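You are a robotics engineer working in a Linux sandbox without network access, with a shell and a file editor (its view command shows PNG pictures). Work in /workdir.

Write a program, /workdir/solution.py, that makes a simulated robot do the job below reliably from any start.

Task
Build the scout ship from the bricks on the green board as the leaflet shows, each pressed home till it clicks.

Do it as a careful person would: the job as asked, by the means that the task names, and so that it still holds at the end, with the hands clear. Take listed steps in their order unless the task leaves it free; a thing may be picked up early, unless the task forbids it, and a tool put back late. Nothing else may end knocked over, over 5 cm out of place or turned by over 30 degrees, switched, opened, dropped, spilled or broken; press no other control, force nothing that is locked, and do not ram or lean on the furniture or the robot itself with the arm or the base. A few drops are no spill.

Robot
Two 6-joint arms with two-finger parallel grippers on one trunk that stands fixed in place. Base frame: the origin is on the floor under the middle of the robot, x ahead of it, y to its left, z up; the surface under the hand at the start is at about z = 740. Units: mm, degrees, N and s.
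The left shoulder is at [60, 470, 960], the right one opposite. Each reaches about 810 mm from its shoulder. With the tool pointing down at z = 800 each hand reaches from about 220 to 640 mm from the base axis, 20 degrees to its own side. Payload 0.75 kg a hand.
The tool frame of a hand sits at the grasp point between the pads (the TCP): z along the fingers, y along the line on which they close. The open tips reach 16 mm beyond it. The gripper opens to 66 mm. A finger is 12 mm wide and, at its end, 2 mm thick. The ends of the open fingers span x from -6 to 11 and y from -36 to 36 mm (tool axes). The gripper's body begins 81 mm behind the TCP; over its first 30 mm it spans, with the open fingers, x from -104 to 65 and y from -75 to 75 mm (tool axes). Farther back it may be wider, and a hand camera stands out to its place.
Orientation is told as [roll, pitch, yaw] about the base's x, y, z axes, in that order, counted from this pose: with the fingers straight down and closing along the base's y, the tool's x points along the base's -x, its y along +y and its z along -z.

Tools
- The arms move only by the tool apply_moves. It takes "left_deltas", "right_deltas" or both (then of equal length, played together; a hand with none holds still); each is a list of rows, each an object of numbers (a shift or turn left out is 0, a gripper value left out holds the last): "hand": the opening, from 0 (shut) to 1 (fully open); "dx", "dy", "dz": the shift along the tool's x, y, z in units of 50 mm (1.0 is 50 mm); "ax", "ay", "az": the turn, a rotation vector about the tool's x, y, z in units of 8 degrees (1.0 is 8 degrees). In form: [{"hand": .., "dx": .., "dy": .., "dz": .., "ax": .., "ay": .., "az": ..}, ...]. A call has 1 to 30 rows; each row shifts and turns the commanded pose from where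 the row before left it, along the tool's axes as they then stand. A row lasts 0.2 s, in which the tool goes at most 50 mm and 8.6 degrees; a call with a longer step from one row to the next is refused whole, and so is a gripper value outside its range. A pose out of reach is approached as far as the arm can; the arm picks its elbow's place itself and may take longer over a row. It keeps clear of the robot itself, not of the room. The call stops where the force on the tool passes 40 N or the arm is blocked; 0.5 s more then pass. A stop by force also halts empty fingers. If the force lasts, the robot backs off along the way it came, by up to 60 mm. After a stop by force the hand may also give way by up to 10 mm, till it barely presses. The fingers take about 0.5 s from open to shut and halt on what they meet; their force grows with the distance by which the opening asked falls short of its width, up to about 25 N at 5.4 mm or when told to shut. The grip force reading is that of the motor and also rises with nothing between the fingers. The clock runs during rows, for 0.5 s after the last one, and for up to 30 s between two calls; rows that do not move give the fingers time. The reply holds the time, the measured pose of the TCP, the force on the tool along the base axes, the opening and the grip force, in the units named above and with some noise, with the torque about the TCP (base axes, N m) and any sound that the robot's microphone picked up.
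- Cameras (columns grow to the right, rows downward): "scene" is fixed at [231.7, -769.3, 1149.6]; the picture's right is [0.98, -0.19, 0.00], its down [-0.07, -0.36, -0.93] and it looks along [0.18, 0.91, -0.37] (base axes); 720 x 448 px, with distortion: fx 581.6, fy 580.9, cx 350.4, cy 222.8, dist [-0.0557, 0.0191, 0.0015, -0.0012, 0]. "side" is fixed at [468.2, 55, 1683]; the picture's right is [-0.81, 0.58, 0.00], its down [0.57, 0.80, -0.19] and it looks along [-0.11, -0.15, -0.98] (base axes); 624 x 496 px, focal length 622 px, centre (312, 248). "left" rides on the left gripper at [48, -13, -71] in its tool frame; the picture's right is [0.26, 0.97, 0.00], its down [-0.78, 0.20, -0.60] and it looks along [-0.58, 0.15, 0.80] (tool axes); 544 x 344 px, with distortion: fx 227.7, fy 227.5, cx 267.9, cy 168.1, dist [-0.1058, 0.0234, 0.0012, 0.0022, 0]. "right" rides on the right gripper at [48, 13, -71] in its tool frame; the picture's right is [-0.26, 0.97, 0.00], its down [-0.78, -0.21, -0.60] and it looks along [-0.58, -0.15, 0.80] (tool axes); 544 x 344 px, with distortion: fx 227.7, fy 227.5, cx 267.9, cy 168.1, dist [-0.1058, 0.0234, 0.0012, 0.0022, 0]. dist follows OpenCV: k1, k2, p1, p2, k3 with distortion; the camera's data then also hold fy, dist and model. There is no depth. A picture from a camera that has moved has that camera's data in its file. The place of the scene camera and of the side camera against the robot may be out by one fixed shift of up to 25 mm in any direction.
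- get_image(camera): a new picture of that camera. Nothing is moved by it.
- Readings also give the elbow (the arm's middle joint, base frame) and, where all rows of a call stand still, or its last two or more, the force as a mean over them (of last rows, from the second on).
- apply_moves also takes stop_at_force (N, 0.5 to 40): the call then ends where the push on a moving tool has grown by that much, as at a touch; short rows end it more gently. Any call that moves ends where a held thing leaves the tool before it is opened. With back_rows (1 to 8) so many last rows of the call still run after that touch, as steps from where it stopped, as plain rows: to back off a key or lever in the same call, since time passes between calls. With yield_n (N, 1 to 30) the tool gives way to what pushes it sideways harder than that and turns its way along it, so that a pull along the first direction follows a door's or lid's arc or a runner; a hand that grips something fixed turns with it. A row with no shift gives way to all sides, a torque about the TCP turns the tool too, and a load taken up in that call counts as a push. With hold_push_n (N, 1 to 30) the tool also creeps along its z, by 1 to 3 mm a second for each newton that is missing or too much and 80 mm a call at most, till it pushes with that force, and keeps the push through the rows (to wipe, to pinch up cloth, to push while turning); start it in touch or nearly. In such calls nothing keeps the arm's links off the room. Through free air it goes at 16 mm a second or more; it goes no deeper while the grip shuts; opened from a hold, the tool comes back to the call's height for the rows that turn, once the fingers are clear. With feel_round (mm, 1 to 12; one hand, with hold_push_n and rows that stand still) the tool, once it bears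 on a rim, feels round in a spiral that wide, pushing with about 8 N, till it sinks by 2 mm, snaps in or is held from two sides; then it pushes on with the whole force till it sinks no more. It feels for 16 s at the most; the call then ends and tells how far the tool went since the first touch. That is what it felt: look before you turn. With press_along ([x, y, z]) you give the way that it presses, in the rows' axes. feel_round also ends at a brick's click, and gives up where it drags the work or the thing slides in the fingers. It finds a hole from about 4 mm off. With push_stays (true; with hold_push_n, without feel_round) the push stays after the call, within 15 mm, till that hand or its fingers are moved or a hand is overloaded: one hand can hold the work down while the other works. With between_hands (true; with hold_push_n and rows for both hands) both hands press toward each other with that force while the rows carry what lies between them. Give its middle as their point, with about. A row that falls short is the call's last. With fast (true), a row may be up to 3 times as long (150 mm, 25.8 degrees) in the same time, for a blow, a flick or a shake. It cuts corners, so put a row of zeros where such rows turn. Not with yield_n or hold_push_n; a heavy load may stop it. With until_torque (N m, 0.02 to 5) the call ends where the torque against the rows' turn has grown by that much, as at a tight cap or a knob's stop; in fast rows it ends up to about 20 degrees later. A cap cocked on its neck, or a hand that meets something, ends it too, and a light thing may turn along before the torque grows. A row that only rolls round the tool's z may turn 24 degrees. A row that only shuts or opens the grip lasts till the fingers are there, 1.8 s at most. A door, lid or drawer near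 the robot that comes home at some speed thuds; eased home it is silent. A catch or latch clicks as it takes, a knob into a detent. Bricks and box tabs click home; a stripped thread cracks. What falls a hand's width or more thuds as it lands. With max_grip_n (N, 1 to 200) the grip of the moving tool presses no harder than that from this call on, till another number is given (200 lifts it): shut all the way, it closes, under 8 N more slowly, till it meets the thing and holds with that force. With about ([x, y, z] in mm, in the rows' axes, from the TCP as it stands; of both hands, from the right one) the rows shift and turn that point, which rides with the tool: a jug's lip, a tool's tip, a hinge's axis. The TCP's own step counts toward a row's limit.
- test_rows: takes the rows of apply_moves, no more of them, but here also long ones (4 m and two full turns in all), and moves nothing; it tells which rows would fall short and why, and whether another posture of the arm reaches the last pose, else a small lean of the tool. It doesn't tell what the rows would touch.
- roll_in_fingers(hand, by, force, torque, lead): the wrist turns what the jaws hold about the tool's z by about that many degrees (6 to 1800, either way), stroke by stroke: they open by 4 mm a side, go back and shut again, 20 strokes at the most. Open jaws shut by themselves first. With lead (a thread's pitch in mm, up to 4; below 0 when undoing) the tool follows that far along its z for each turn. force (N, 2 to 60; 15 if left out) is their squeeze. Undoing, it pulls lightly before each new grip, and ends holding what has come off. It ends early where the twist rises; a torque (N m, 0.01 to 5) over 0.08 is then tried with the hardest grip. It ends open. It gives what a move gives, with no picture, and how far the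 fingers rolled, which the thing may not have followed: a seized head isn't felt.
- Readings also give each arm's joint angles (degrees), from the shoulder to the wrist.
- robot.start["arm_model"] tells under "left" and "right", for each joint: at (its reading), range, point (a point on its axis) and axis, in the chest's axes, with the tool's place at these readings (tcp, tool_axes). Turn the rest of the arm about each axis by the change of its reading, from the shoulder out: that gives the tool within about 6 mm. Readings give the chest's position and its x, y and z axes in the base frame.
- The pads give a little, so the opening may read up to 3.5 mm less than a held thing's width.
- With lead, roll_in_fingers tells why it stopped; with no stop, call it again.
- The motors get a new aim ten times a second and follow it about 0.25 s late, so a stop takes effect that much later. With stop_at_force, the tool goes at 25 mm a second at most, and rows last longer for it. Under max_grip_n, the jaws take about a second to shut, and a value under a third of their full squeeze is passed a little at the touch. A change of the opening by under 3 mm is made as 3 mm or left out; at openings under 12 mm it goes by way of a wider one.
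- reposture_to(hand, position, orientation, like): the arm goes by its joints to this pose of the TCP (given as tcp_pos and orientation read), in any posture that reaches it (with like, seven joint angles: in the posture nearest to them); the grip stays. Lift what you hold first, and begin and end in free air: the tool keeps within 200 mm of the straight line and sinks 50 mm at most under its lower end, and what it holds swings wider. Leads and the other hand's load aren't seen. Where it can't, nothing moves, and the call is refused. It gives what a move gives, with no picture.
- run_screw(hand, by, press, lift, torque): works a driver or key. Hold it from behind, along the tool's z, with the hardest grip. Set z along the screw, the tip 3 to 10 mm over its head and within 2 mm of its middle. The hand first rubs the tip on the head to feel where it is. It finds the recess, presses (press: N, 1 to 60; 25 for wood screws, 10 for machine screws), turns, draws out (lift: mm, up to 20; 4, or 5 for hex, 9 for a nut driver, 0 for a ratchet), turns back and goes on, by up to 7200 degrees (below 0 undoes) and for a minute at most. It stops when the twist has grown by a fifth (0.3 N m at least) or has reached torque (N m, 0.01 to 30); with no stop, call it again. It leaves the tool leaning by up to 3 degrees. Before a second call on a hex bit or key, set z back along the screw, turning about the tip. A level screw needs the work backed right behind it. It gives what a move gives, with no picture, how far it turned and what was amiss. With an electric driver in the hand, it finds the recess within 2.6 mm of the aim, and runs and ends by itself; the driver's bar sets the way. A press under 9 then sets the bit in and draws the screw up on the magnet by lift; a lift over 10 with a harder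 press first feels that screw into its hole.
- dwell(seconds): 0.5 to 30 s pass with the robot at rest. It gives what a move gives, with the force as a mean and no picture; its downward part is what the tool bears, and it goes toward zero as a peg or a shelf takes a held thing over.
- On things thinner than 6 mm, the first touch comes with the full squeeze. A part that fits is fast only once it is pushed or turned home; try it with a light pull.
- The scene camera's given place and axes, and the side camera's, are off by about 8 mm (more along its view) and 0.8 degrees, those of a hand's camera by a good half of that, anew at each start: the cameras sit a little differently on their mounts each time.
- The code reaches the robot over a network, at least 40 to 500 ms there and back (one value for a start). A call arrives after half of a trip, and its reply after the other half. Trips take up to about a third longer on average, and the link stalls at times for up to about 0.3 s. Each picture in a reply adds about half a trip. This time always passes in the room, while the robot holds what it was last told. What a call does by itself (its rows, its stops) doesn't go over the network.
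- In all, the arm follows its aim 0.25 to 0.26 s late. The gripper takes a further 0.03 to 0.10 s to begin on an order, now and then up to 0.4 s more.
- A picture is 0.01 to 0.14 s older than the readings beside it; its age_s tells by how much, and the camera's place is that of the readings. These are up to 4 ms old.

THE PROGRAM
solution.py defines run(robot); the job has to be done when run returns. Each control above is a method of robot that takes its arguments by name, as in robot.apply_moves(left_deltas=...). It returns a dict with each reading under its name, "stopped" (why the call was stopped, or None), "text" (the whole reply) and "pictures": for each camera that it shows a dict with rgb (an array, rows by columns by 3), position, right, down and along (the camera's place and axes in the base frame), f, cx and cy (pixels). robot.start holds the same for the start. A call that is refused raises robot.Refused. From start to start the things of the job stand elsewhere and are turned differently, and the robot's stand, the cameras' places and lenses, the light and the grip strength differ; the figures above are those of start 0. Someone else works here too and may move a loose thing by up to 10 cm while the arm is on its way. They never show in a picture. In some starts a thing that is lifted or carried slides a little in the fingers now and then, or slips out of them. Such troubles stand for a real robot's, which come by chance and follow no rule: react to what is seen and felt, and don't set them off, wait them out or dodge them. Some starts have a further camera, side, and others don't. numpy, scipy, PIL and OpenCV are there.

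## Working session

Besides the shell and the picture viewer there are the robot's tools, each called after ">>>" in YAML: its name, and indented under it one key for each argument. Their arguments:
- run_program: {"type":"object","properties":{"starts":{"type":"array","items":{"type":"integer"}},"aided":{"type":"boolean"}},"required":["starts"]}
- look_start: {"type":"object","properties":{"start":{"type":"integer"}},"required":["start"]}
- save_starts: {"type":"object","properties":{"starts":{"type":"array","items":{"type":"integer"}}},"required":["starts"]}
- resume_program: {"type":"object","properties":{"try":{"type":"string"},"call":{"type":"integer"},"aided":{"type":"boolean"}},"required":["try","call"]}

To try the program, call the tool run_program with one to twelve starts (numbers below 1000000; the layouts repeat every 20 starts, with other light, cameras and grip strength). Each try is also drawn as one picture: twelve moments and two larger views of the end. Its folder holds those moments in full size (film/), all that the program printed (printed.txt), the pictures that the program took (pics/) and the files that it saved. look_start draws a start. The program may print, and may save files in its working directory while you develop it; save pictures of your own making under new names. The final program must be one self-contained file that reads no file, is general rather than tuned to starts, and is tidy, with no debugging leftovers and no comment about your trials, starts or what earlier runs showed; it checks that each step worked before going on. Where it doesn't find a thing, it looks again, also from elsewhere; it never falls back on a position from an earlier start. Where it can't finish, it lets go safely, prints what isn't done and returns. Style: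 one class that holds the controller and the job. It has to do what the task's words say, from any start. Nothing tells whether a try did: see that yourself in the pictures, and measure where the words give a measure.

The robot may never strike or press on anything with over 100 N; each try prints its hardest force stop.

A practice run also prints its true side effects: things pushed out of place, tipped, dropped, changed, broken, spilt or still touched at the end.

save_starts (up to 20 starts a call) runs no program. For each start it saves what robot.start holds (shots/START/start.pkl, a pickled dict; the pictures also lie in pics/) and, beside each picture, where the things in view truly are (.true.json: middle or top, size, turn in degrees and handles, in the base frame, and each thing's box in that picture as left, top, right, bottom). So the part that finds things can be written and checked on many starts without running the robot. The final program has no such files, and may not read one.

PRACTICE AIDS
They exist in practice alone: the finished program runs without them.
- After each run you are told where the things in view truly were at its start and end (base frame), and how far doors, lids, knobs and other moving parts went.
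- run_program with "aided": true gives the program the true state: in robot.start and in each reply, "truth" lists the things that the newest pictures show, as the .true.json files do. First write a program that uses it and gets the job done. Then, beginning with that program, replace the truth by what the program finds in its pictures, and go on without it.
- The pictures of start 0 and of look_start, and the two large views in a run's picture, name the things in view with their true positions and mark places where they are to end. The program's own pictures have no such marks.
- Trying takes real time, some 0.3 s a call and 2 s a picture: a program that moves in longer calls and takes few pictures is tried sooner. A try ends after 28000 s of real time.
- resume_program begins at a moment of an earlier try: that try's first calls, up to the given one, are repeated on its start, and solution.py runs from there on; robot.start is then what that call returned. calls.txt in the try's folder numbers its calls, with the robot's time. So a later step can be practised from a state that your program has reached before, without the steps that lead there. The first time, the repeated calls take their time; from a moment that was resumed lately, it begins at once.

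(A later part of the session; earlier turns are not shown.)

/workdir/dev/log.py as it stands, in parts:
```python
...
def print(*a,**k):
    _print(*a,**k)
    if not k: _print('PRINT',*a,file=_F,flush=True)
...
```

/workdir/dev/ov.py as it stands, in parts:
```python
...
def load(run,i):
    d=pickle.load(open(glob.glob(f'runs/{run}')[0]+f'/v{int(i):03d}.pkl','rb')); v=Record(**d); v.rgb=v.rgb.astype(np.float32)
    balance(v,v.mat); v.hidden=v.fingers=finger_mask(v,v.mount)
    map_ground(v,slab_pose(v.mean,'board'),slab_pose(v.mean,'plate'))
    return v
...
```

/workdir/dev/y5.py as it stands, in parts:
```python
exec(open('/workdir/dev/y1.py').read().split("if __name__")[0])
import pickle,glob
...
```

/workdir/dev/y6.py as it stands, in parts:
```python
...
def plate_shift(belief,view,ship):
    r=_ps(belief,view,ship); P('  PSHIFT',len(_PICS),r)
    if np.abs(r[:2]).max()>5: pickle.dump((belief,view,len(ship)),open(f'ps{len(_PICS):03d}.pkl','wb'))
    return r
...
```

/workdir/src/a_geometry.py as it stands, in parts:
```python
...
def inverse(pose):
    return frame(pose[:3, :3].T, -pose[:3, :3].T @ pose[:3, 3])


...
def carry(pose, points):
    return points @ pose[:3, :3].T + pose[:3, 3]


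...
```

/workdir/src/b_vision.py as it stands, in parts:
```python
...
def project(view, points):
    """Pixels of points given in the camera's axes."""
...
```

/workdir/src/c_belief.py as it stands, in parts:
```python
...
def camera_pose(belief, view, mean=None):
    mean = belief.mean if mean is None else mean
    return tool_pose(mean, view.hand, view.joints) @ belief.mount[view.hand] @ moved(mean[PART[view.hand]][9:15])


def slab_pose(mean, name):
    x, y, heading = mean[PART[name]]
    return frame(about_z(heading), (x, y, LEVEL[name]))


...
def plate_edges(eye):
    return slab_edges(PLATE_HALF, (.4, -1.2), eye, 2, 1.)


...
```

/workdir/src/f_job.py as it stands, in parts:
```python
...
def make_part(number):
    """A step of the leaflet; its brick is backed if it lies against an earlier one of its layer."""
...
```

```bash
cd /workdir && cat src/b_vision.py && grep -n "def digest" -A48 src/f_job.py && cat dev/y1.py && cat dev/y6.py && cat dev/mk.sh
```

```text
# ---------------------------------------------------------------- pictures

MAT_COLOUR = np.array([.70, 1., .865])


def make_view(picture, hand, joints, opening):
    focal = np.array([picture["f"], picture.get("fy", picture["f"])], float)
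    return Record(hand=hand, joints=joints, opening=opening, rgb=picture["rgb"].astype(np.float32), focal=focal,
                  centre=np.array([picture["cx"], picture["cy"]], float) - .5,
                  lens=np.array(picture.get("dist", np.zeros(5)), float))


def project(view, points):
    """Pixels of points given in the camera's axes."""
    depth = np.maximum(points[..., 2], 1.)
    x, y = points[..., 0] / depth, points[..., 1] / depth
    r = np.minimum(x * x + y * y, 4)
    k1, k2, p1, p2, k3 = view.lens
    gain = 1 + r * (k1 + r * (k2 + r * k3))
    bent = np.stack([x * gain + 2 * p1 * x * y + p2 * (r + 2 * x * x),
                     y * gain + 2 * p2 * x * y + p1 * (r + 2 * y * y)], -1)
    return bent * view.focal + view.centre


def sight_lines(view, pixels):
    """Unit directions, in the camera's axes, of pixels."""
    flat = ((pixels - view.centre) / view.focal).reshape(-1, 1, 2)
    flat = cv2.undistortPoints(flat, np.eye(3), view.lens).reshape(pixels.shape)
    return unit(np.concatenate([flat, np.ones_like(flat[..., :1])], -1))


def sample(image, pixels, outside=None):
    places = pixels.reshape(-1, pixels.shape[-2], 2).astype(np.float32)
    border = dict(borderMode=cv2.BORDER_REPLICATE) if outside is None else dict(borderValue=outside)
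    return cv2.remap(image, places, None, cv2.INTER_LINEAR, **border).reshape(pixels.shape[:-1] + image.shape[2:])


def mat_colour(rgb):
    """Colour of the greenest large patch of a picture, and the share of the picture that it covers."""
    smooth = cv2.blur(rgb, (5, 5))[::2, ::2].reshape(-1, 3)
    lit = smooth[smooth[:, 1] > 45]
    if len(lit) < 500:
        return MAT_COLOUR * 128, 0.
    green = np.log(lit + 5) @ [-.75, 1, -.25]
    patch = green > np.percentile(green, 96) - .1
    return np.median(lit[patch], 0), patch.sum() / len(smooth) * (np.median(green[patch]) > .08)


def washed_out(rgb):
    """Where a picture shows a wide stretch of overexposed table, which a white brick still outshines in blue."""
    clipped = (rgb[..., 1] > 246).astype(np.uint8)
    wide = cv2.dilate(cv2.erode(clipped, np.ones((31, 31))), np.ones((61, 61)))
    dull = wide * clipped * (cv2.GaussianBlur(rgb[..., 2], (0, 0), .6) < 251)
    return cv2.morphologyEx(dull, cv2.MORPH_OPEN, np.ones((3, 3))).astype(np.float32)


def balance(view, mat):
    """Adds maps of redness, blueness, greenness, greyness and brightness, freed of the camera's colour cast."""
    level = np.log(cv2.GaussianBlur(view.rgb, (0, 0), .6) * (MAT_COLOUR / mat).astype(np.float32) + .05)
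    view.red, view.blue = level[..., 0] - level[..., 1], level[..., 2] - level[..., 1]
    view.green = -.75 * view.red - .25 * view.blue
    view.grey = -np.maximum(view.green, view.red - view.blue - .05)
    view.bright = level.max(-1)
    view.glaring = (view.rgb[..., 0] > 245) & (view.rgb[..., 2] < 225)
    view.washed = washed_out(view.rgb)
    view.tones = 100 * np.log(cv2.GaussianBlur(view.rgb, (0, 0), .5) + 25)
    view.ridges = ridge_maps(view.tones, 5)
    on_mat = (np.abs(view.green - .27) < .06) & (np.abs(view.blue + .13) < .1)
    if on_mat.sum() > 2000:
        view.bright -= np.median(view.bright[on_mat])


def cover(mask, view, points, margin=2):
    """Paints the outline of a convex body (camera axes) into a mask."""
    outline = cv2.convexHull(np.round(np.clip(project(view, points), -3000, 3000)).astype(np.int32))
    cv2.fillConvexPoly(mask, outline, 1)
    if margin:
        cv2.polylines(mask, [outline], True, 1, 2 * margin)


def paint_slab(mask, view, seen, half, value=1):
    """Paints a flat rectangle into a mask, as far as it lies in front of the camera."""
    pixels = np.stack(np.meshgrid(*[np.arange(0., size, 2) + .5 for size in mask.shape[::-1]]), -1)
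    eye, lines = inverse(seen)[:3, 3], sight_lines(view, pixels) @ seen[:3, :3]
    inside = box_distance(eye + lines * eye[2] / np.maximum(-lines[..., 2:], 1e-6), half) < 0
    mask[cv2.resize(inside.astype(np.uint8), mask.shape[::-1]) > 0] = value


def finger_mask(view, mount):
    mask = np.zeros(view.rgb.shape[:2], np.float32)
    for side in (-1, 1):
        cover(mask, view, carry(inverse(mount), finger_points(view.opening, side, (0, 40, 80))))
        knuckle = np.array([[x, side * (view.opening / 2 + y), z]
                            for x, y, z in product((-30, 0, 22), (8, 38), (-32, -50, -75))])
        cover(mask, view, carry(inverse(mount), knuckle))
    return mask


def edge_pixels(view, seen, edges):
    """Pixels of edge samples and their normals, which point away from the body."""
    pixels = project(view, carry(seen, edges.points))
    along = unit(project(view, carry(seen, edges.points + .2 * edges.along)) - pixels)
    normals = along[:, ::-1] * [1, -1]
    outward = project(view, carry(seen, edges.points + .2 * edges.outward)) - pixels
    return pixels, normals * np.where((outward * normals).sum(1) < 0, -1, 1)[:, None]


def strongest_step(image, pixels, normals, reach):
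    """Offset and size of the best edge along each normal: a fall of a plain map, any change of a colour one."""
    offsets = np.arange(-reach - 1.5, reach + 1.51, .5)
    across = normals[:, None, None, ::-1] * [1, -1] * np.array([-1., 0., 1.])[:, None]
    profile = sample(image, pixels[:, None, None] + offsets[:, None, None] * normals[:, None, None] + across).mean(2)
    fall = profile[:, :-4] - profile[:, 4:]
    if fall.ndim == 3:
        fall = np.linalg.norm(fall, axis=-1)
    best, rows = fall[:, 1:-1].argmax(1) + 1, np.arange(len(fall))
    before, peak, after = fall[rows, best - 1], fall[rows, best], fall[rows, best + 1]
    fine = np.clip((before - after) / np.minimum(before - 2 * peak + after, -1e-6), -1, 1) / 4
    return offsets[best + 2] + fine, peak * (peak >= np.maximum(before, after))


def edge_terms(view, image, seen, edges, reach, least, hidden):
    """Normal equations for a step of the pose `seen` (thing in camera) that lays its edges on the picture's."""
    pixels, normals = edge_pixels(view, seen, edges)
    offsets, strength = strongest_step(image, pixels, normals, reach)
    free = sample(hidden, np.stack([pixels, pixels + (offsets + 2)[:, None] * normals,
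                                    pixels + (offsets - 2)[:, None] * normals]), 1).max(0) < .1
    free &= edges.weight > 0
    nudges = np.concatenate([np.broadcast_to(np.eye(3)[:, None], (3, len(pixels), 3)),
                             np.radians(np.cross(np.eye(3)[:, None], edges.points))])
    slopes = ((project(view, carry(seen, edges.points + .01 * nudges)) - pixels) * normals).sum(-1).T / .01
    found = free & (strength > least)
    weights = found * edges.weight / (1 + (offsets / (.4 * reach)) ** 2) ** 2
    return Record(matrix=slopes.T @ (slopes * weights[:, None]), vector=slopes.T @ (weights * offsets),
                  free=free.sum(), hits=(found & (np.abs(offsets) < 1)).sum())


def ridge_maps(image, half_strength):
    """For eight directions, how plainly the colour changes that way at each pixel, from 0 to 1."""
    slopes = np.stack([cv2.Sobel(image, -1, 1, 0), cv2.Sobel(image, -1, 0, 1)], -1) / 8
    change = [np.linalg.norm(slopes @ about_z(22.5 * k)[:2, 0], axis=-1) for k in range(8)]
    return np.array([cv2.GaussianBlur(c / (c + half_strength), (0, 0), 1) for c in change], np.float32)


def ridge_slots(normals):
    return np.round(np.degrees(np.arctan2(normals[..., 1], normals[..., 0])) / 22.5).astype(int) % 8


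def edge_support(view, seen, edges, shifts, hidden):
    """How well a picture bears out these edges when the pose `seen` is shifted by each of these (camera axes)."""
    pixels = project(view, carry(seen, edges.points) + shifts[:, None])
    height, width = hidden.shape
    stacked = np.clip(pixels, 0, [width - 1, height - 1])
    stacked[..., 1] += height * ridge_slots(edge_pixels(view, seen, edges)[1])
    support = (sample(view.ridges.reshape(-1, width), stacked) - .3) * (1 - sample(hidden, pixels, 1))
    return support @ edges.weight


def slab_edges(half, levels, eye, spacing, noise):
    """Samples on the outline of a flat rectangle; `levels` are its heights on the sides away from and toward `eye`."""
    points, along, outward = [], [], []
    for axis, side in product((0, 1), (-1, 1)):
        normal, tangent = np.eye(3)[axis] * side, np.eye(3)[1 - axis]
        level = levels[int(eye @ normal > half[axis])]
        for t in np.arange(spacing, half[1 - axis], spacing):
            points += [normal * half[axis] + tangent * t * sign + UP * level for sign in (-1, 1)]
            along += [tangent] * 2
            outward += [normal] * 2
    return Record(points=np.array(points), along=np.array(along), outward=np.array(outward),
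                  weight=np.full(len(points), noise ** -2))


def finger_edges(opening):
    """Samples on the outline of both fingertips as the hand's camera sees them (tool axes)."""
    points, along, outward = [], [], []
    for side in (-1, 1):
        corners = finger_points(opening, side, (0, 28))
        for first, last, count, away in ((0, 2, 7, [0, 0, 1]), (1, 5, 14, [1, side * .3, .4]),
                                         (2, 6, 14, [-1, -side * .3, .4])):
            span = corners[last] - corners[first]
            points += [corners[first] + span * t for t in np.linspace(.15, .85, count)]
            along += [unit(span)] * count
            outward += [away] * count
    return Record(points=np.array(points), along=np.array(along), outward=np.array(outward, float), weight=2.)


def fit_mount(view):
    """The camera's pose in the tool frame, from where the fingertips show; None if they aren't found."""
    nominal, edges = MOUNT[view.hand], finger_edges(view.opening)
    shade, darkness = cv2.GaussianBlur(np.clip(view.bright, -1.1, -.2), (0, 0), 1.5), -view.rgb.mean(-1)
    shifts = np.stack(np.meshgrid(*[np.arange(-45., 46., 1.5)] * 2), -1).reshape(-1, 1, 2)
    prior, fits = np.diag(np.repeat([8., .4], 3) ** -2.), []
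    for depth in range(-20, 21, 4):
        pixels, normals = edge_pixels(view, inverse(nominal @ shifted(z=depth)), edges)
        score = (sample(shade, shifts + pixels + 2.5 * normals) - sample(shade, shifts + pixels - 2.5 * normals)).sum(1)
        mount = nominal @ shifted(*-shifts[score.argmax(), 0] * (90 - depth) / view.focal, depth)
        for reach in (8, 6, 4, 3, 2, 2, 2):
            terms = edge_terms(view, darkness, inverse(mount), edges, reach, 10, np.zeros_like(darkness))
            off = step_between(np.eye(4), mount @ inverse(nominal))
            mount = inverse(moved(np.linalg.solve(terms.matrix + prior, terms.vector + prior @ off))) @ mount
        fits.append((terms.hits / len(pixels), mount))
    share, mount = max(fits, key=lambda fit: fit[0])
    return mount if share > .78 else None
219:    def digest(self, view, nudged=False):
220-        """Corrects by a picture where the hand, the board, the loose bricks and the plate, maybe nudged, are."""
221-        belief, hand = self.belief, view.hand
222-        self.views_taken[hand] += 1
223-        age(belief, view)
224-        view.handful = view.fingers.copy()
225-        if self.held is not None and self.held.hand == hand:
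226-            cover(view.handful, view, carry(inverse(self.mount(hand)) @ self.held.pose, self.held.shape.hull), 5)
227-        self.place_view(view)
228-        unmoved = belief.mean[PART["plate"]].copy()
229-        if nudged:
230-            belief.mean[PART["plate"]] += plate_shift(belief, view, self.built)
231-            belief.spread[PART["plate"], PART["plate"]] += np.eye(3)
232-            self.place_view(view)
233-        names = [name for name in ("board", "plate") if name in belief.known]
234-        while names:
235-            before = belief.mean, belief.spread
236-            view.fits = absorb(belief, view, names, COARSE if self.views_taken[hand] < 5 else FINE, self.built)
237-            worst = min(names, key=lambda name: (view.fits[name].hits + 4) / (view.fits[name].free + 4))
238-            if view.fits[worst].hits + 4 > .45 * view.fits[worst].free:
239-                break
240-            belief.mean, belief.spread = before
241-            self.plate_lost |= worst == "plate" and view.fits[worst].free > 60
242-            names.remove(worst)
243-        view.fitting = [name for name in names if view.fits[name].hits > max(30, .6 * view.fits[name].free)]
244-        if nudged and "plate" not in view.fitting:
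245-            belief.mean[PART["plate"]] = unmoved
246-        self.place_view(view)
247-        if "plate" in belief.known:
248-            map_ground(view, self.slab("board"), self.slab("plate"))
249-            self.note_bricks(view)
250-        return view
251-
252-    def masked(self, view, parts):
253-        """Where the fingers, the held brick and these parts of the ship cover a picture."""
254-        mask = view.handful.copy()
255-        for part in parts:
256-            points = carry(inverse(view.pose) @ self.seat(part), part.shape.hull)
257-            if points[:, 2].min() > 20:
258-                cover(mask, view, points, 4)
259-        return mask
260-
261-    def place_view(self, view):
262-        view.pose = camera_pose(self.belief, view)
263-        view.hidden = self.masked(view, self.built)
264-
265-    def list_brick(self, colour, centre, distance, count, shape=None):
266-        """Lists a loose brick that was seen from so far away, so many times."""
267-        self.loose.append(Record(colour=colour, centre=centre, distance=distance, count=count, shape=shape, pose=None,
import sys,importlib.util,numpy as np,time
src=''.join(open('/workdir/src/'+n).read() for n in('a_geometry.py','b_vision.py','c_belief.py','d_bricks.py','e_room.py','f_job.py'))
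exec(src)
def mk(board=(380,-110,-90),plate=(333,-112,-88),built=6):
    s=ShipBuilder.__new__(ShipBuilder); s.belief=new_belief(); set_slab(s.belief,'board',board,(1,1,1)); set_slab(s.belief,'plate',plate,(1,1,1))
    s.loose=[]; s.built=[make_part(k) for k in range(built)]; s.held=None
    s.joints=lambda h: backward(h,PARKED[h])
    return s
def can(s,shape,pose,rollsets=((0,),(8,-8,16,-16))):
    room=s.room(); best=np.inf
    for rolls in rollsets:
        for g in any_grips(shape,pose,rolls):
            for h in HANDS:
                c,o=s.picking(h,room,pose,g)
                if c<np.inf: return True
    return False
if __name__=='__main__':
    s=mk(); print(s.slab('board'))
    from multiprocessing import Pool
    def f(a):
        x,y=a
        return ''.join('#' if can(s,SHAPES['slope'],frame(about_z(h),(x,y,740))) else '.' for h in (0,20,45,70,90))
    ys=(-250,-120,-33,0,120,250); xs=(190,200,210,220,230,240,250)
    with Pool(8) as p: r=p.map(f,[(x,y) for x in xs for y in ys])
    for i,x in enumerate(xs): print(x,r[i*len(ys):(i+1)*len(ys)])
_ps=plate_shift
def plate_shift(belief,view,ship):
    r=_ps(belief,view,ship); P('  PSHIFT',len(_PICS),r)
    if np.abs(r[:2]).max()>5: pickle.dump((belief,view,len(ship)),open(f'ps{len(_PICS):03d}.pkl','wb'))
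    return r
_h1=ShipBuilder.hear
def _h2(s,r):
    _h1(s,r)
    if s.now['t']>250: raise SystemExit
ShipBuilder.hear=_h2
def run(robot):
    try: ShipBuilder(_Count(robot)).build()
    except SystemExit: pass
cd /workdir && cat src/*.py dev/log.py "$@" > solution.py && python3 -m py_compile solution.py && echo built
```

```bash
cd /workdir && ls runs/067_start213 | head -80; ls runs/059_* | head -40; ls -d runs/05[5-9]*
```

```text
calls.txt
film
film.png
m.txt
o.txt
pics
printed.txt
ps027.pkl
ps030.pkl
ps032.pkl
s0034.pkl
s0059.pkl
s0085.pkl
s0126.pkl
solution.py
v000.pkl
v001.pkl
v002.pkl
v003.pkl
v004.pkl
v005.pkl
v006.pkl
v007.pkl
v008.pkl
v009.pkl
v010.pkl
v011.pkl
v012.pkl
v013.pkl
v014.pkl
v015.pkl
v016.pkl
v017.pkl
v018.pkl
v019.pkl
v020.pkl
v021.pkl
v022.pkl
v023.pkl
v024.pkl
v025.pkl
v026.pkl
v027.pkl
v028.pkl
v029.pkl
v030.pkl
v031.pkl
v032.pkl
v033.pkl
runs/059_start189:
calls.txt
film
film.png
m.txt
o.txt
pics
printed.txt
s0037.pkl
s0063.pkl
s0087.pkl
s0131.pkl
s0146.pkl
s0169.pkl
s0184.pkl
s0206.pkl
s0226.pkl
s0254.pkl
s0278.pkl
s0295.pkl
s0312.pkl
s0329.pkl
s0352.pkl
s0367.pkl
s0397.pkl
s0414.pkl
solution.py
v000.pkl
v001.pkl
v002.pkl
v003.pkl
v004.pkl
v005.pkl
v006.pkl
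v007.pkl
v008.pkl
v009.pkl
v010.pkl
v011.pkl
v012.pkl
runs/055_start135
runs/056_start135
runs/057_start142
runs/057_start143
runs/057_start144
runs/057_start145
runs/057_start146
runs/057_start147
runs/057_start148
runs/057_start149
runs/057_start155
runs/057_start159
runs/057_start175
runs/057_start179
runs/058_start142
runs/058_start148
runs/058_start175
runs/058_start180
runs/058_start181
runs/058_start182
runs/058_start183
runs/058_start184
runs/058_start185
runs/058_start186
runs/058_start187
runs/058_start188
runs/059_start189
runs/059_start190
runs/059_start191
runs/059_start192
runs/059_start193
runs/059_start194
runs/059_start195
runs/059_start196
runs/059_start197
runs/059_start198
runs/059_start199
runs/059_start200
```

```bash
cd /workdir && cat dev/log.py | head -80; cat > dev/z1.py <<'EOF'
import pickle,cv2
exec(open('/workdir/dev/y1.py').read().split("if __name__")[0])
import __main__
ims=[]
for n in (27,30,32):
    belief,view,k=pickle.load(open(f'runs/067_start213/ps{n:03d}.pkl','rb'))
    print(n,belief.mean[45:48],k,plate_shift(belief,view,[make_part(i) for i in range(k)]))
    im=view.rgb.astype(np.uint8).copy()
    im=cv2.resize(im,None,fx=1.6,fy=1.6)
    cam=inverse(camera_pose(belief,view))
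    for pl,col in ((slab_pose(belief.mean,'plate'),(255,0,0)),):
        e=plate_edges(inverse(cam@pl)[:3,3])
        for p in project(view,carry(cam@pl,e.points)): cv2.circle(im,tuple(np.round(p*1.6).astype(int)),1,col,-1)
    g=np.clip((view.grey+.3)/.4,0,1)*255
    g=cv2.resize(np.repeat(g[...,None],3,2).astype(np.uint8),None,fx=1.6,fy=1.6)
    ims.append(np.hstack([im,g]))
cv2.imwrite('dev/z1.png',np.vstack(ims)[...,::-1])
EOF
python3 dev/z1.py; grep -n "nudged" src/*.py
```

```text
# ---- development only
import pickle, traceback, time
np.set_printoptions(precision=2,suppress=True,linewidth=200)
_F=open('o.txt','w')
def P(*a): print(*a,file=_F,flush=True)
_PICS=[]
def heading_of(pose): return np.degrees(np.arctan2(pose[1, 0], pose[0, 0]))
def _wrap(name,after):
    f=getattr(ShipBuilder,name)
    def g(s,*a,**k):
        r=f(s,*a,**k); after(s,r,*a,**k); return r
    setattr(ShipBuilder,name,g)
def _digested(s,r,v,*a,**k):
    v.n=len(_PICS)
    d={k:getattr(v,k) for k in('hand','joints','opening','focal','centre','lens','pose')}; d['rgb']=v.rgb.astype(np.uint8)
    d.update(t=s.now['t'],mat=s.mat[v.hand],mount=s.mount(v.hand),mean=s.belief.mean.copy(),held=None if s.held is None else(s.held.colour,[k for k in SHAPES if SHAPES[k] is s.held.shape][0],s.held.pose.copy()),built=len(s.built),loose=[(b.colour,b.centre,b.pose) for b in s.loose])
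    _PICS.append(v.n); pickle.dump(d,open(f'v{v.n:03d}.pkl','wb'))
    P(f"  view {v.n} t={s.now['t']:.0f}",v.hand[0],{k[0]:(int(t.hits),int(t.free)) for k,t in getattr(v,'fits',{}).items()},s.belief.mean[42:],len(s.loose))
_wrap('digest',_digested)
def _fitted(s,r,b,vs):
    P('  fit',b.colour,b.centre,None if r is None else(round(r),b.flat,round(tilt_of(b.pose)),round(heading_of(b.pose)),b.shape.kind,round(min(b.odds,999))))
_wrap('fit',_fitted)
def sound(s): return [l for l in s.now['text'].split('\n') if ':' not in l or l.split(':')[0] not in s.now]
def sound(s): return [l for l in s.now['text'].split('\n') if not l.startswith(('t:','stops so','left_','right_','chest','left joints','right joints'))]
def _T(s): return f"t={s.now['t']:.0f}"
def _tr(s,col):
    return [(t['name'][:18],t['centre'],t.get('yaw'),t.get('tilt')) for t in s.now.get('truth',[]) if t['name'].startswith(col)]
_hear0=ShipBuilder.hear
def _hear(s,r):
    _hear0(s,r); z=sound(s)
    if s.now['t']>1700: raise SystemError('abort')
    if 'pictures' in r and r['pictures'] and len(_PICS)>1: z=[l for l in z if 'heard' in l]
    if z: P('   ',_T(s),z)
ShipBuilder.hear=_hear
def _pre(name,before):
    f=getattr(ShipBuilder,name)
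    def g(s,*a,**k):
        before(s,*a,**k); return f(s,*a,**k)
    setattr(ShipBuilder,name,g)
def _adding(s,p): s.part=p; P('=====',p.colour,p.seat[:3,3],_T(s))
_pre('add',_adding)
_pre('take',lambda s,b,g:P('TAKE',_T(s),b.colour,g.hand,'cost',round(g.cost),'open',round(g.opening),'tooltilt',round(180-tilt_of(g.brick_pose@g.pose)),'q',s.reach(g.hand,g.brick_pose@g.pose).round(),'want',step_between(frame(DOWN),inverse(g.pose))))
_wrap('take',lambda s,r,b,g:P('  held',step_between(frame(DOWN),s.held.pose),s.opening(g.hand)))
_wrap('spot',lambda s,r,p,g:P('  spot',r[0][:2],r[1]))
_wrap('lift',lambda s,r:P('  lifted',r))
_wrap('showing',lambda s,r,v,p:P('  showing',v.n,round(r,2)))
_wrap('set_fingers',lambda s,r,h,w,**k:P('    fingers',round(w),s.opening(h),'z',round(carry(s.tool(h),PAD)[2],2)))
_pre('close_on',lambda s,b,p,g:P('    close goal z',round(carry(p@g.pose,PAD)[2],2)))
_wrap('tipping_plan',lambda s,r,p:P('TIP',_T(s),p,r and (r.hand,r.part.colour,round(r.cost),round(180-tilt_of(r.tipped)))))
for _n in('locate_plate','set_down','hover','land','press','let_go','recover'): _pre(_n,lambda s,*a,_n=_n:P(_n.upper(),_T(s)))
def _where(s,h):
    if not hasattr(s,'part'): return None
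    T=inverse(s.seat(s.part))@s.tool(h)
    o=step_between(np.eye(4),T@s.held.pose) if s.held else carry(T,PAD)-[0,0,11.3]
    return o if np.abs(o[:2]).max()<15 else None
def _sent(s,r,h,*a,**k):
    o=_where(s,h)
    if o is not None and o[2]<20: P('     ',_T(s),o,s.now[h+'_contact_force'],s.opening(h))
_wrap('send',_sent)
def _seen(s,r,h,n=False):
    if n: P('      seen',_where(s,h))
_wrap('look',_seen)
_wrap('check_grip',lambda s,r,v:P('  grip',v.n,0,np.r_[(carry(s.held.pose,MIDDLE)-carry(s.held.expected,MIDDLE))[::2],step_between(s.held.expected,s.held.pose)[4]],s.opening(s.held.hand)))
_wrap('land',lambda s,r,p:P('  landed',s.off_seat(p),'inhand',(carry(s.held.pose,MIDDLE)-carry(s.held.expected,MIDDLE))[::2],s.now[s.held.hand+'_contact_force']))
_wrap('slide',lambda s,r,p,pl,l:P('  slid',_T(s),pl,s.off_seat(p),s.now[s.held.hand+'_contact_force']))
_wrap('push',lambda s,r,h,a,m,o:P('  pushed',_T(s),round(r,2),_where(s,h),'clicks',s.clicks))
_print=print
def print(*a,**k):
    _print(*a,**k)
    if not k: _print('PRINT',*a,file=_F,flush=True)
class _Count:
    def __init__(s,r): s._r=r; s.n=0; s.start=r.start; s.Refused=r.Refused
    def __getattr__(s,k):
        f=getattr(s._r,k)
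        def g(**a): s.n+=1; return f(**a)
        return g
class _Pk(pickle.Pickler):
    def persistent_id(s,o): return 'cycle' if isinstance(o,cycle) else next((k for k in SHAPES if SHAPES[k] is o),None)
class _Un(pickle.Unpickler):
27 [384.70117299  -8.49330139  91.31934403] 0 [  0. -15.   0.]
30 [383.95143226 -18.1333068   91.12845173] 0 [ 0. 15.  0.]
32 [383.74517366  -3.19372639  91.19479402] 0 [ 0. -6.  0.]
src/c_belief.py:70:    """The small shift and turn by which a picture shows the plate to have been nudged."""
src/f_job.py:216:    def look(self, hand, nudged=False):
src/f_job.py:217:        return self.digest(self.prepare(self.picture(hand)), nudged)
src/f_job.py:219:    def digest(self, view, nudged=False):
src/f_job.py:220:        """Corrects by a picture where the hand, the board, the loose bricks and the plate, maybe nudged, are."""
src/f_job.py:229:        if nudged:
src/f_job.py:244:        if nudged and "plate" not in view.fitting:
src/f_job.py:326:    def look_at(self, hand, target, height, unlike=(), nudged=False):
src/f_job.py:329:        return self.look(hand, nudged)
src/f_job.py:369:                view = self.look_at(self.active, self.slab("plate")[:3, 3], 90, nudged=True)
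```

View /workdir/dev/z1.png

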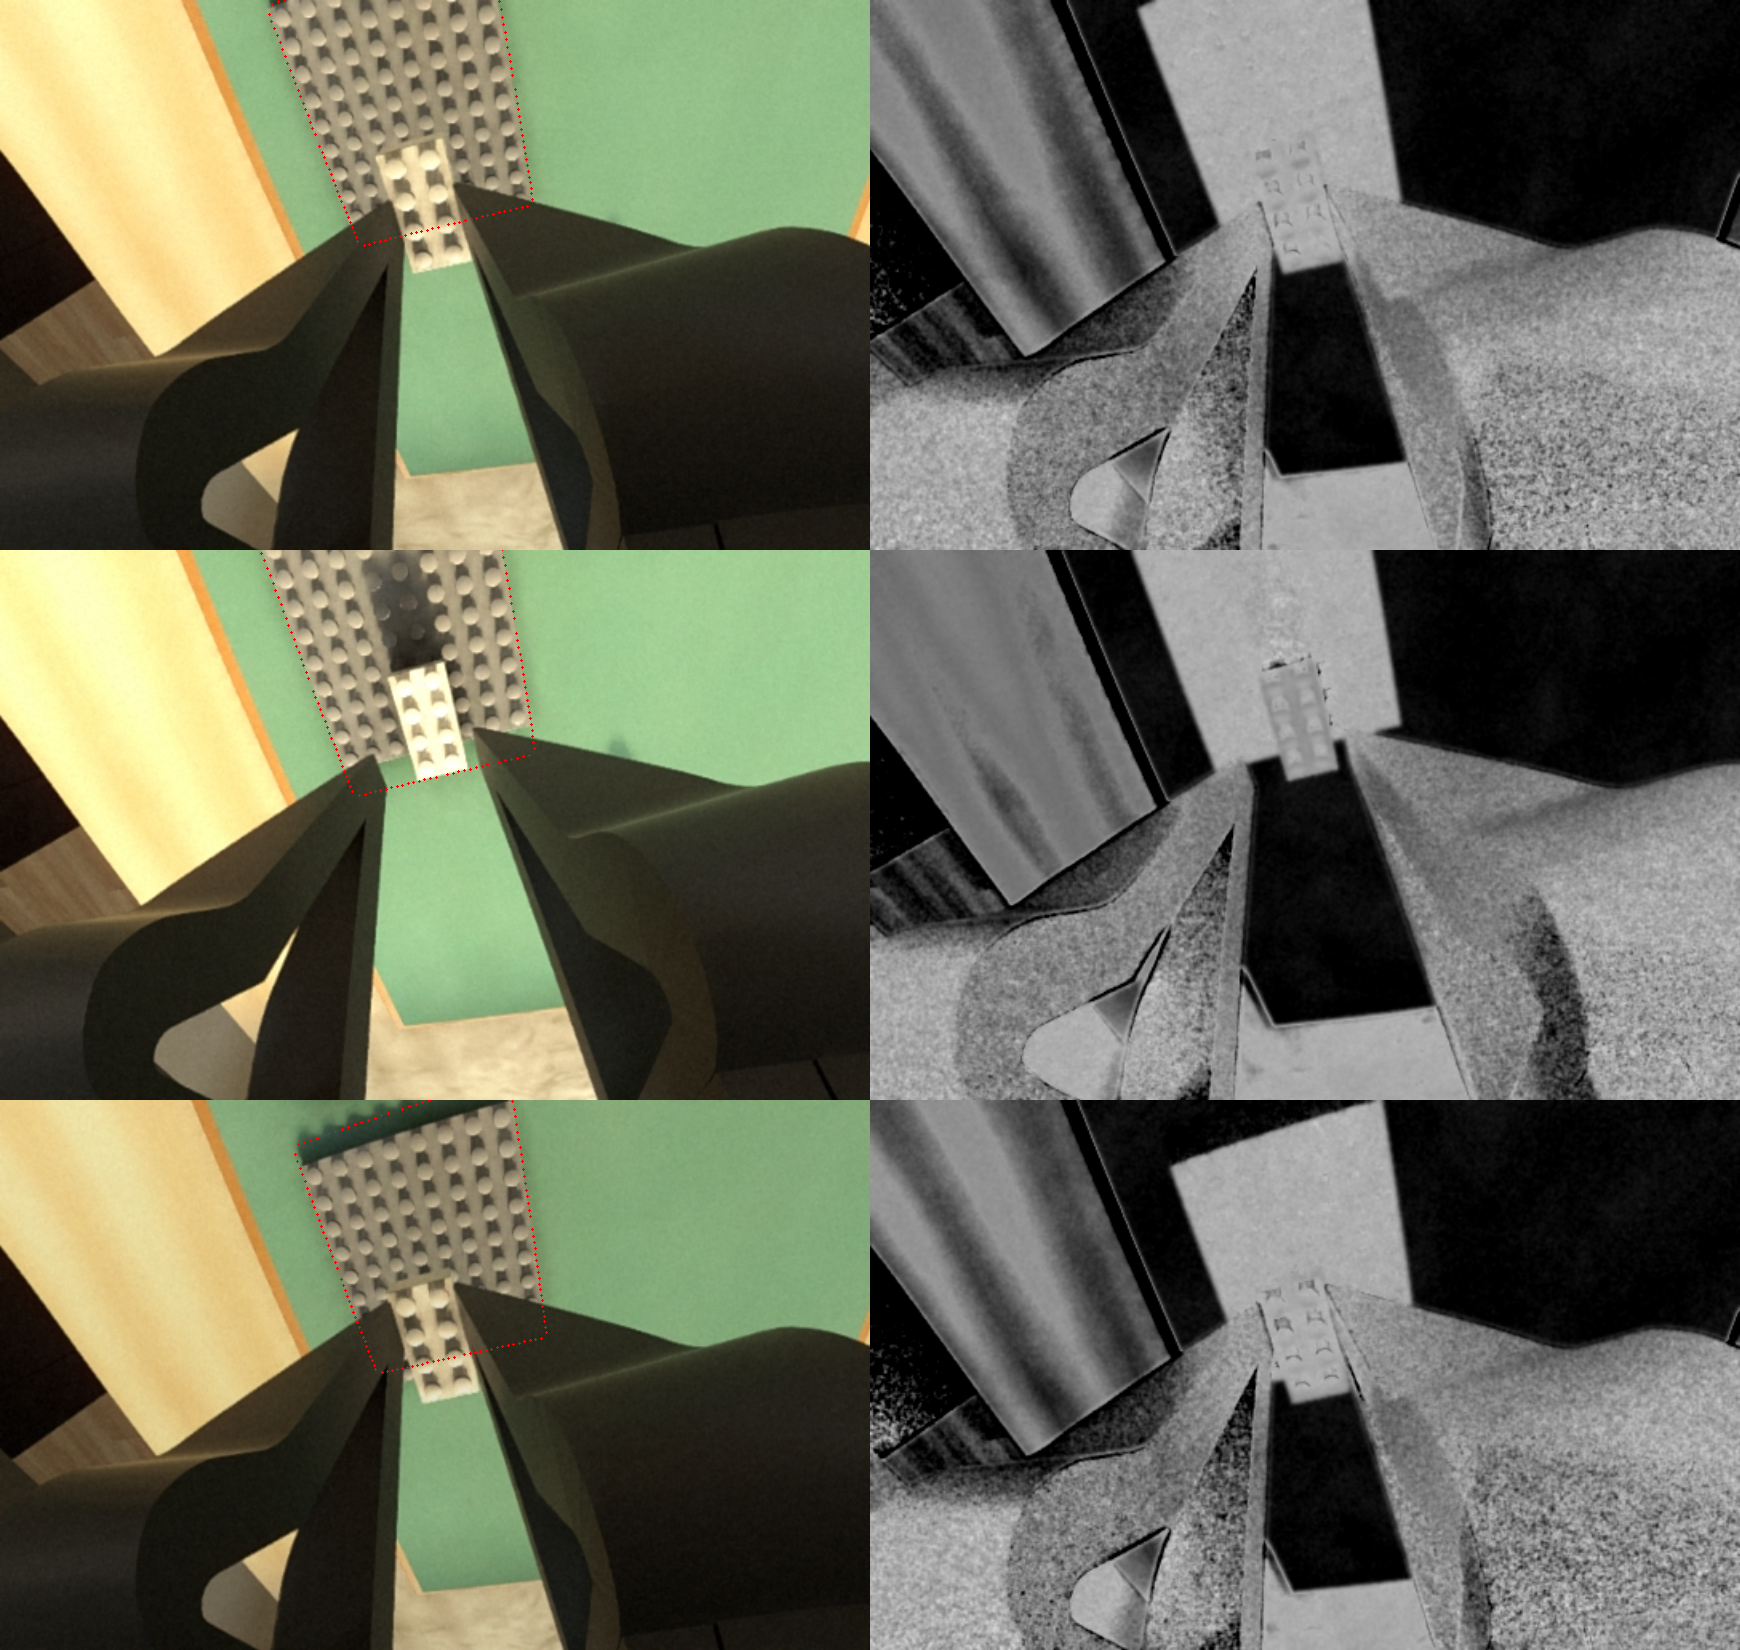

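```bash
cd /workdir && grep -n "self.look(\|look_at(" src/f_job.py; sed -n 355,400p src/f_job.py; grep -n "def hover" -A150 src/f_job.py
```

```text
326:    def look_at(self, hand, target, height, unlike=(), nudged=False):
329:        return self.look(hand, nudged)
363:                views.append(self.look_at(self.nearer_hand(target), target, 150, views))
369:                view = self.look_at(self.active, self.slab("plate")[:3, 3], 90, nudged=True)
385:                views.append(self.look_at(hand, self.slab("plate")[:3, 3], 90, views))
401:            self.look_at(self.nearer_hand(target), target, height)
452:            views.append(self.look_at(hand, brick.centre, 50, views))
481:                    views.append(self.look_at(self.nearer_hand(target), target, height, views))
640:        sighting = self.sighting(self.look(hand), brick.colour, brick.centre, brick.shape.radius + 10)
691:        view = self.look(hand)
732:            self.check_grip(self.look(hand))
749:        self.look(hand)
765:        view = self.look(hand, True)
958:            views.append(self.look_at(self.active, self.seat(part)[:3, 3], 60, views, True))

    def locate_plate(self):
        """Finds the plate on the board, anew if it has been moved, and turned the way that its ship shows."""
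        former = self.belief.mean[PART["plate"]][2]
        for x, y in ((0, -40), (-110, -20), (110, -20), (0, 30), (0, -110)):
            self.belief.known.discard("plate")
            target, views = carry(self.slab("board"), np.array([x, y, 0])), []
            for _ in range(2):
                views.append(self.look_at(self.nearer_hand(target), target, 150, views))
            score, (x, y, heading) = find_plate(self.belief, views)
            if score < .35:
                continue
            for half_turns in np.round((former - heading) / 180) + np.arange(2 if self.built else 1):
                set_slab(self.belief, "plate", (x, y, heading + 180 * half_turns), (8, 8, 5))
                view = self.look_at(self.active, self.slab("plate")[:3, 3], 90, nudged=True)
                if "plate" in view.fitting and (not self.built or self.showing(view, self.built) > .5):
                    self.plate_lost = False
                    return
        raise RuntimeError("the plate wasn't found")

    def get_bearings(self):
        """Finds the board and the plate, and learns how the arms stray from their readings."""
        for hand in HANDS:
            self.anchor(hand)
        self.locate_board()
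        self.locate_plate()
        self.last_seen = self.slab("plate")[:3, 3]
        for hand in (self.active, HANDS[self.active == "left"]):
            views = []
            for _ in range(3):
                views.append(self.look_at(hand, self.slab("plate")[:3, 3], 90, views))

    def showing(self, view, parts):
        """The share of these parts' visible tops and slopes that has the right colour in a picture."""
        plate, shares = inverse(view.pose) @ self.slab("plate"), []
        for part in parts:
            points = carry(part.seat, part.shape.skin)
            pixels = project(view, carry(plate, points))[None]
            free = unblocked(points, inverse(plate)[:3, 3], self.built) & (sample(view.handful, pixels, 1)[0] < .1)
            shares += list(sample(evidence(view, part.colour, 0), pixels)[0][free] > 0)
        return np.mean(shares) if len(shares) > 5 else 0

    def survey(self, height=150):
        for x in (-220, 0, 200):
            target = carry(self.slab("board"), np.array([x, -50, 0]))
            target[0] = max(target[0], 280)
797:    def hover(self, part):
798-        """Brings the held brick over its seat, a little short of the neighbour behind it."""
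799-        hand, aside = self.held.hand, 2.5 * part.backed
800-        for height in (30, 14):
801-            goal = self.over_seat(part, aside, 0, height)
802-            home = self.over_seat(part, 0, 0, 0)
803-            if (self.effort(hand, home) == np.inf or hand_clearance(self.room(), [home], self.held.width + 2) < -1.5
804-                    or self.tips_over_studs(part, home) < .8):
805-                raise RuntimeError(f"the {part.colour} brick can't be built in as it sits in the fingers")
806-            if height == 30:
807-                self.travel(hand, self.reach(hand, goal))
808-            else:
809-                self.go(hand, goal, 6)
810-            self.check_grip(self.check_plate(part))
811-        self.settle(hand, self.over_seat(part, aside, 0, 6), 1.5, 3)
812-        if self.off_seat(part)[2] > 9.5:
813-            raise RuntimeError(f"something is in the {part.colour} brick's way")
814-
815-    def land(self, part):
816-        """Lowers the held brick onto the studs, and learns from the touch how deep it sits in the fingers."""
817-        held, hand = self.held, self.held.hand
818-        for depth in (.7, 2.7, 4.7):
819-            self.go(hand, self.over_seat(part, 1.5 * part.backed, 0, -depth), 2, False)
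820-            if self.off_seat(part)[2] > 1.5 - depth and self.now[hand + "_contact_force"][2] > 3:
821-                break
822-        sight = unit(carry(held.pose, MIDDLE) - self.mount(hand)[:3, 3])
823-        slip = np.clip((STUD_HEIGHT - self.off_seat(part)[2]) / (self.tool(hand)[2, :3] @ sight), -4, 4)
824-        held.pose = shifted(*slip * sight * [1, 0, 1]) @ held.pose
825-
826-    def slide(self, part, place, lead):
827-        """Slides the held brick over the studs to a place near its seat, by a push that grows till it moves."""
828-        hand = self.held.hand
829-        outward = unit((self.tool(hand)[:3, 3] - SHOULDER[hand]) * [1, 1, 0])
830-        axes, force = np.array([outward, np.cross(UP, outward)]), np.zeros(2)
831-        aim = self.reach(hand, self.over_seat(part, *place, STUD_HEIGHT)) + lead
832-        for _ in range(15):
833-            miss = axes @ self.seat(part)[:3, :2] @ (place - self.off_seat(part)[:2])
834-            if not .45 < np.linalg.norm(miss) < 6 or self.off_seat(part)[2] < .9:
835-                break
836-            force = np.where(force * miss < 0, .3 * force, force) + [.9, .4] * miss / max(np.linalg.norm(miss), .6)
837-            if np.abs(force / [9, 3.2]).max() > 1 or not self.send(hand, [aim + self.bend_for(hand, force @ axes)]):
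838-                break
839-        return aim
840-
841-    def bear(self, hand, aim, forces):
842-        """Bears straight down from this aim with these forces in turn; False if the arm gave up under the load."""
843-        loaded = self.now[hand + "_contact_force"][2] > 30
844-        if not self.send(hand, [aim + self.bend_for(hand, -force * UP) for force in forces]):
845-            return False
846-        if loaded and self.now[hand + "_contact_force"][2] < 15:
847-            self.aim[hand], self.adrift = self.joints(hand), True
848-            return False
849-        return True
850-
851-    def push(self, hand, aim, most, room):
852-        """Bears down harder and harder, and eases off.
853-
854-        It ends at a click, at so many N, or when the fingertips have used up their room; returns how far they sank.
855-        """
856-        clicks, level, force = self.clicks, carry(self.tool(hand), PAD)[2], 10
857-        for _ in range(11):
858-            if not self.bear(hand, aim, (.9 * force, force, force)):
859-                return np.inf
860-            sunk, load = level - carry(self.tool(hand), PAD)[2], self.now[hand + "_contact_force"][2]
861-            if self.clicks > clicks or load > most - 1.5 or sunk > room:
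862-                break
863-            force += min(most - load, 7 if load < 17 else 4 if load < 35 else 20)
864-        if load > 33 and not self.bear(hand, aim, (force - 6,)):
865-            return np.inf
866-        self.send(hand, [aim + self.bend_for(hand, -.4 * force * UP), aim])
867-        return sunk
868-
869-    def seek(self, part):
870-        """Feels for the studs with the held brick, pressing at a few places, till it clicks or sinks."""
871-        hand, clicks = self.held.hand, self.clicks
872-        self.land(part)
873-        lead = (self.aim[hand] - self.reach(hand, self.over_seat(part, *self.off_seat(part)[:2], STUD_HEIGHT))
874-                + self.bend_for(hand, max(self.now[hand + "_contact_force"][2] - 6, 0) * UP))
875-        for place in islice(part.places, 3):
876-            for _ in range(3):
877-                aim = self.slide(part, np.array(place), lead)
878-                if np.linalg.norm(self.off_seat(part)[:2]) < 2.5:
879-                    break
880-                self.check_plate(part)
881-            if np.linalg.norm(self.off_seat(part)[:2]) > 3:
882-                raise RuntimeError(f"the {part.colour} brick doesn't get over its seat")
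883-            room = min(self.tips_over_studs(part, self.tool(hand)) - 1, 3.2)
884-            if self.push(hand, aim, PRESSING[part.studs], room) > min(room, 2) or self.clicks > clicks:
885-                return
886-            self.check_plate(part)
887-
888-    def spot(self, part, grip):
889-        """Looks between the opened fingers at a brick that was let go on its seat; returns its shift and turn."""
890-        if self.opening(grip.hand) < grip.width + 6:
891-            self.set_fingers(grip.hand, grip.width + 9)
892-        view = self.look_at_ship(grip.hand)
893-        offset, angle = seat_offset(view, self.slab("plate"), part, self.built)
894-        if self.showing(view, [Record(**{**vars(part), "seat": part.seat @ frame(about_z(angle), offset)})]) < .2:
895-            raise RuntimeError("it has come off its seat")
896-        return offset, angle
897-
898-    def press(self, part, grip, firmly):
899-        """Presses on the studs of a brick that was let go on its seat, here and there, till it clicks.
900-
901-        One that lies aside or stands high isn't in line with the studs below, and is spared unless pressed firmly.
902-        The longest brick is spared sooner, as a push on its end may upset it.
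903-        """
904-        hand, clicks = grip.hand, self.clicks
905-        for opening, pose in pressings(part.shape, grip.pose[:3, :3]):
906-            offset, angle = self.spot(part, grip)
907-            if angle or np.linalg.norm(offset) > (3.5 if firmly else 1.8):
908-                return
909-            self.set_fingers(hand, opening)
910-            self.go(hand, self.seat(part) @ shifted(z=7) @ pose, 5)
911-            self.settle(hand, self.seat(part) @ shifted(z=5) @ pose, 1., 3)
912-            self.go(hand, self.seat(part) @ pose, 2, False)
913-            self.push(hand, self.aim[hand], PRESSING[part.studs] + (14 if firmly else 6), 3.5)
914-            height = (carry(self.tool(hand), PAD) - carry(self.seat(part) @ pose, PAD))[2]
915-            self.back_off(hand)
916-            if self.clicks > clicks or (height > (1.2 if part.studs > 6 else 2.2) and not firmly):
917-                return
918-            if height < -4:
919-                raise RuntimeError("it has come off its seat")
920-
921-    def fasten(self, part, grip, clicks, firmly):
922-        """Lets go of the brick on its seat and presses it till there is a click more than so many.
923-
924-        If it stays loose, it is taken up again instead, and False is returned.
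925-        """
926-        for again in range(4):
927-            brick = self.let_go()
928-            if self.clicks == clicks:
929-                self.press(part, grip, firmly or again > 0)
930-            if self.clicks > clicks:
931-                self.strike(brick)
932-                self.built.append(part)
933-                return True
934-            offset, angle = self.spot(part, grip)
935-            self.close_on(brick, self.seat(part) @ frame(about_z(angle / 2), offset + STUD_HEIGHT * UP), grip)
936-            if self.lift():
937-                return False
938-        self.let_go()
939-        raise RuntimeError("it sticks to the plate but doesn't click")
940-
941-    def build_in(self, part, grip):
942-        """Clicks the held brick home on its seat and lets go; returns False if it has taken it up again instead."""
943-        self.hover(part)
944-        clicks = self.clicks
945-        try:
946-            self.seek(part)
947-        except RuntimeError as trouble:
```

```bash
cd /workdir && grep -n "edge_support\|ridge_maps\|\.ridges" src/*.py; grep -n "def prepare" -A22 src/f_job.py; sed -n 745,780p src/f_job.py; grep -ln "v%03d\|v{.*}.pkl\|v\*.pkl" dev/*.py | tail -8; nproc
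```

```text
src/b_vision.py:67:    view.ridges = ridge_maps(view.tones, 5)
src/b_vision.py:138:def ridge_maps(image, half_strength):
src/b_vision.py:149:def edge_support(view, seen, edges, shifts, hidden):
src/b_vision.py:155:    support = (sample(view.ridges.reshape(-1, width), stacked) - .3) * (1 - sample(hidden, pixels, 1))
src/c_belief.py:79:        score = sum(edge_support(view, seen, edges, shifts @ to_camera[:3, :3].T, hidden) for edges, hidden in marks)
src/d_bricks.py:196:        ridges, slot = ridge_maps(cv2.getRectSubPix(sighting.smooth, size, origin), 6), ridge_slots(normals)
src/d_bricks.py:333:            if colour not in COLOURLESS or np.median(view.ridges[:, border].max(0)) > .55:
src/d_bricks.py:402:        score = (edge_support(view, to_camera @ place, edges, slides @ mount[:3, :3], misleading)
src/d_bricks.py:426:        score = (edge_support(view, seen, edges, slides, view.handful) + .3 * sample(proof, skin).sum(1)
208:    def prepare(self, view):
209-        balance(view, self.mat[view.hand])
210-        view.hidden = view.fingers = finger_mask(view, self.belief.mount[view.hand])
211-        return view
212-
213-    def mount(self, hand):
214-        return self.belief.mount[hand] @ moved(self.belief.mean[PART[hand]][9:15])
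215-
216-    def look(self, hand, nudged=False):
217-        return self.digest(self.prepare(self.picture(hand)), nudged)
218-
219-    def digest(self, view, nudged=False):
220-        """Corrects by a picture where the hand, the board, the loose bricks and the plate, maybe nudged, are."""
221-        belief, hand = self.belief, view.hand
222-        self.views_taken[hand] += 1
223-        age(belief, view)
224-        view.handful = view.fingers.copy()
225-        if self.held is not None and self.held.hand == hand:
226-            cover(view.handful, view, carry(inverse(self.mount(hand)) @ self.held.pose, self.held.shape.hull), 5)
227-        self.place_view(view)
228-        unmoved = belief.mean[PART["plate"]].copy()
229-        if nudged:
230-            belief.mean[PART["plate"]] += plate_shift(belief, view, self.built)
            return
        hand, self.last_seen = plan.hand, brick.centre + plan.way
        self.use(hand)
        self.travel(hand, self.reach(hand, plan.pose @ shifted(z=-30)), plan.opening)
        self.look(hand)
        brick.seen_by = set()
        try:
            self.pinch(plan.pose, plan)
            if self.opening(hand) > HEIGHT:
                self.go(hand, shifted(*plan.way) @ self.tool(hand), 3, False)
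        finally:
            self.set_fingers(hand, plan.opening, max_grip_n=200)
        self.back_off(hand)

    # ------------------------------------------------------------ building

    def seat(self, part):
        return self.slab("plate") @ part.seat

    def look_at_ship(self, hand):
        view = self.look(hand, True)
        if "plate" not in view.fitting:
            self.plate_lost = True
            raise RuntimeError("the plate isn't where it was")
        return view

    def way_in(self, part):
        """The shift that takes the plate's middle and this part's seat well inside the board's rim."""
        board, ways = self.slab("board"), []
        for pose, margin in ((self.slab("plate"), 42), (self.seat(part), 30)):
            place = carry(inverse(board), pose[:3, 3])[:2]
            ways.append(board[:3, :2] @ (np.clip(place, margin - BOARD_HALF, BOARD_HALF - margin) - place))
        return max(ways, key=np.linalg.norm)

    def check_plate(self, part):
        """Looks where the plate lies, and makes sure that the board bears it under a push on this part's seat."""
dev/near.py
dev/ov.py
dev/raw.py
dev/sc.py
dev/sh.py
dev/sv.py
dev/ws.py
dev/y5.py
2
```

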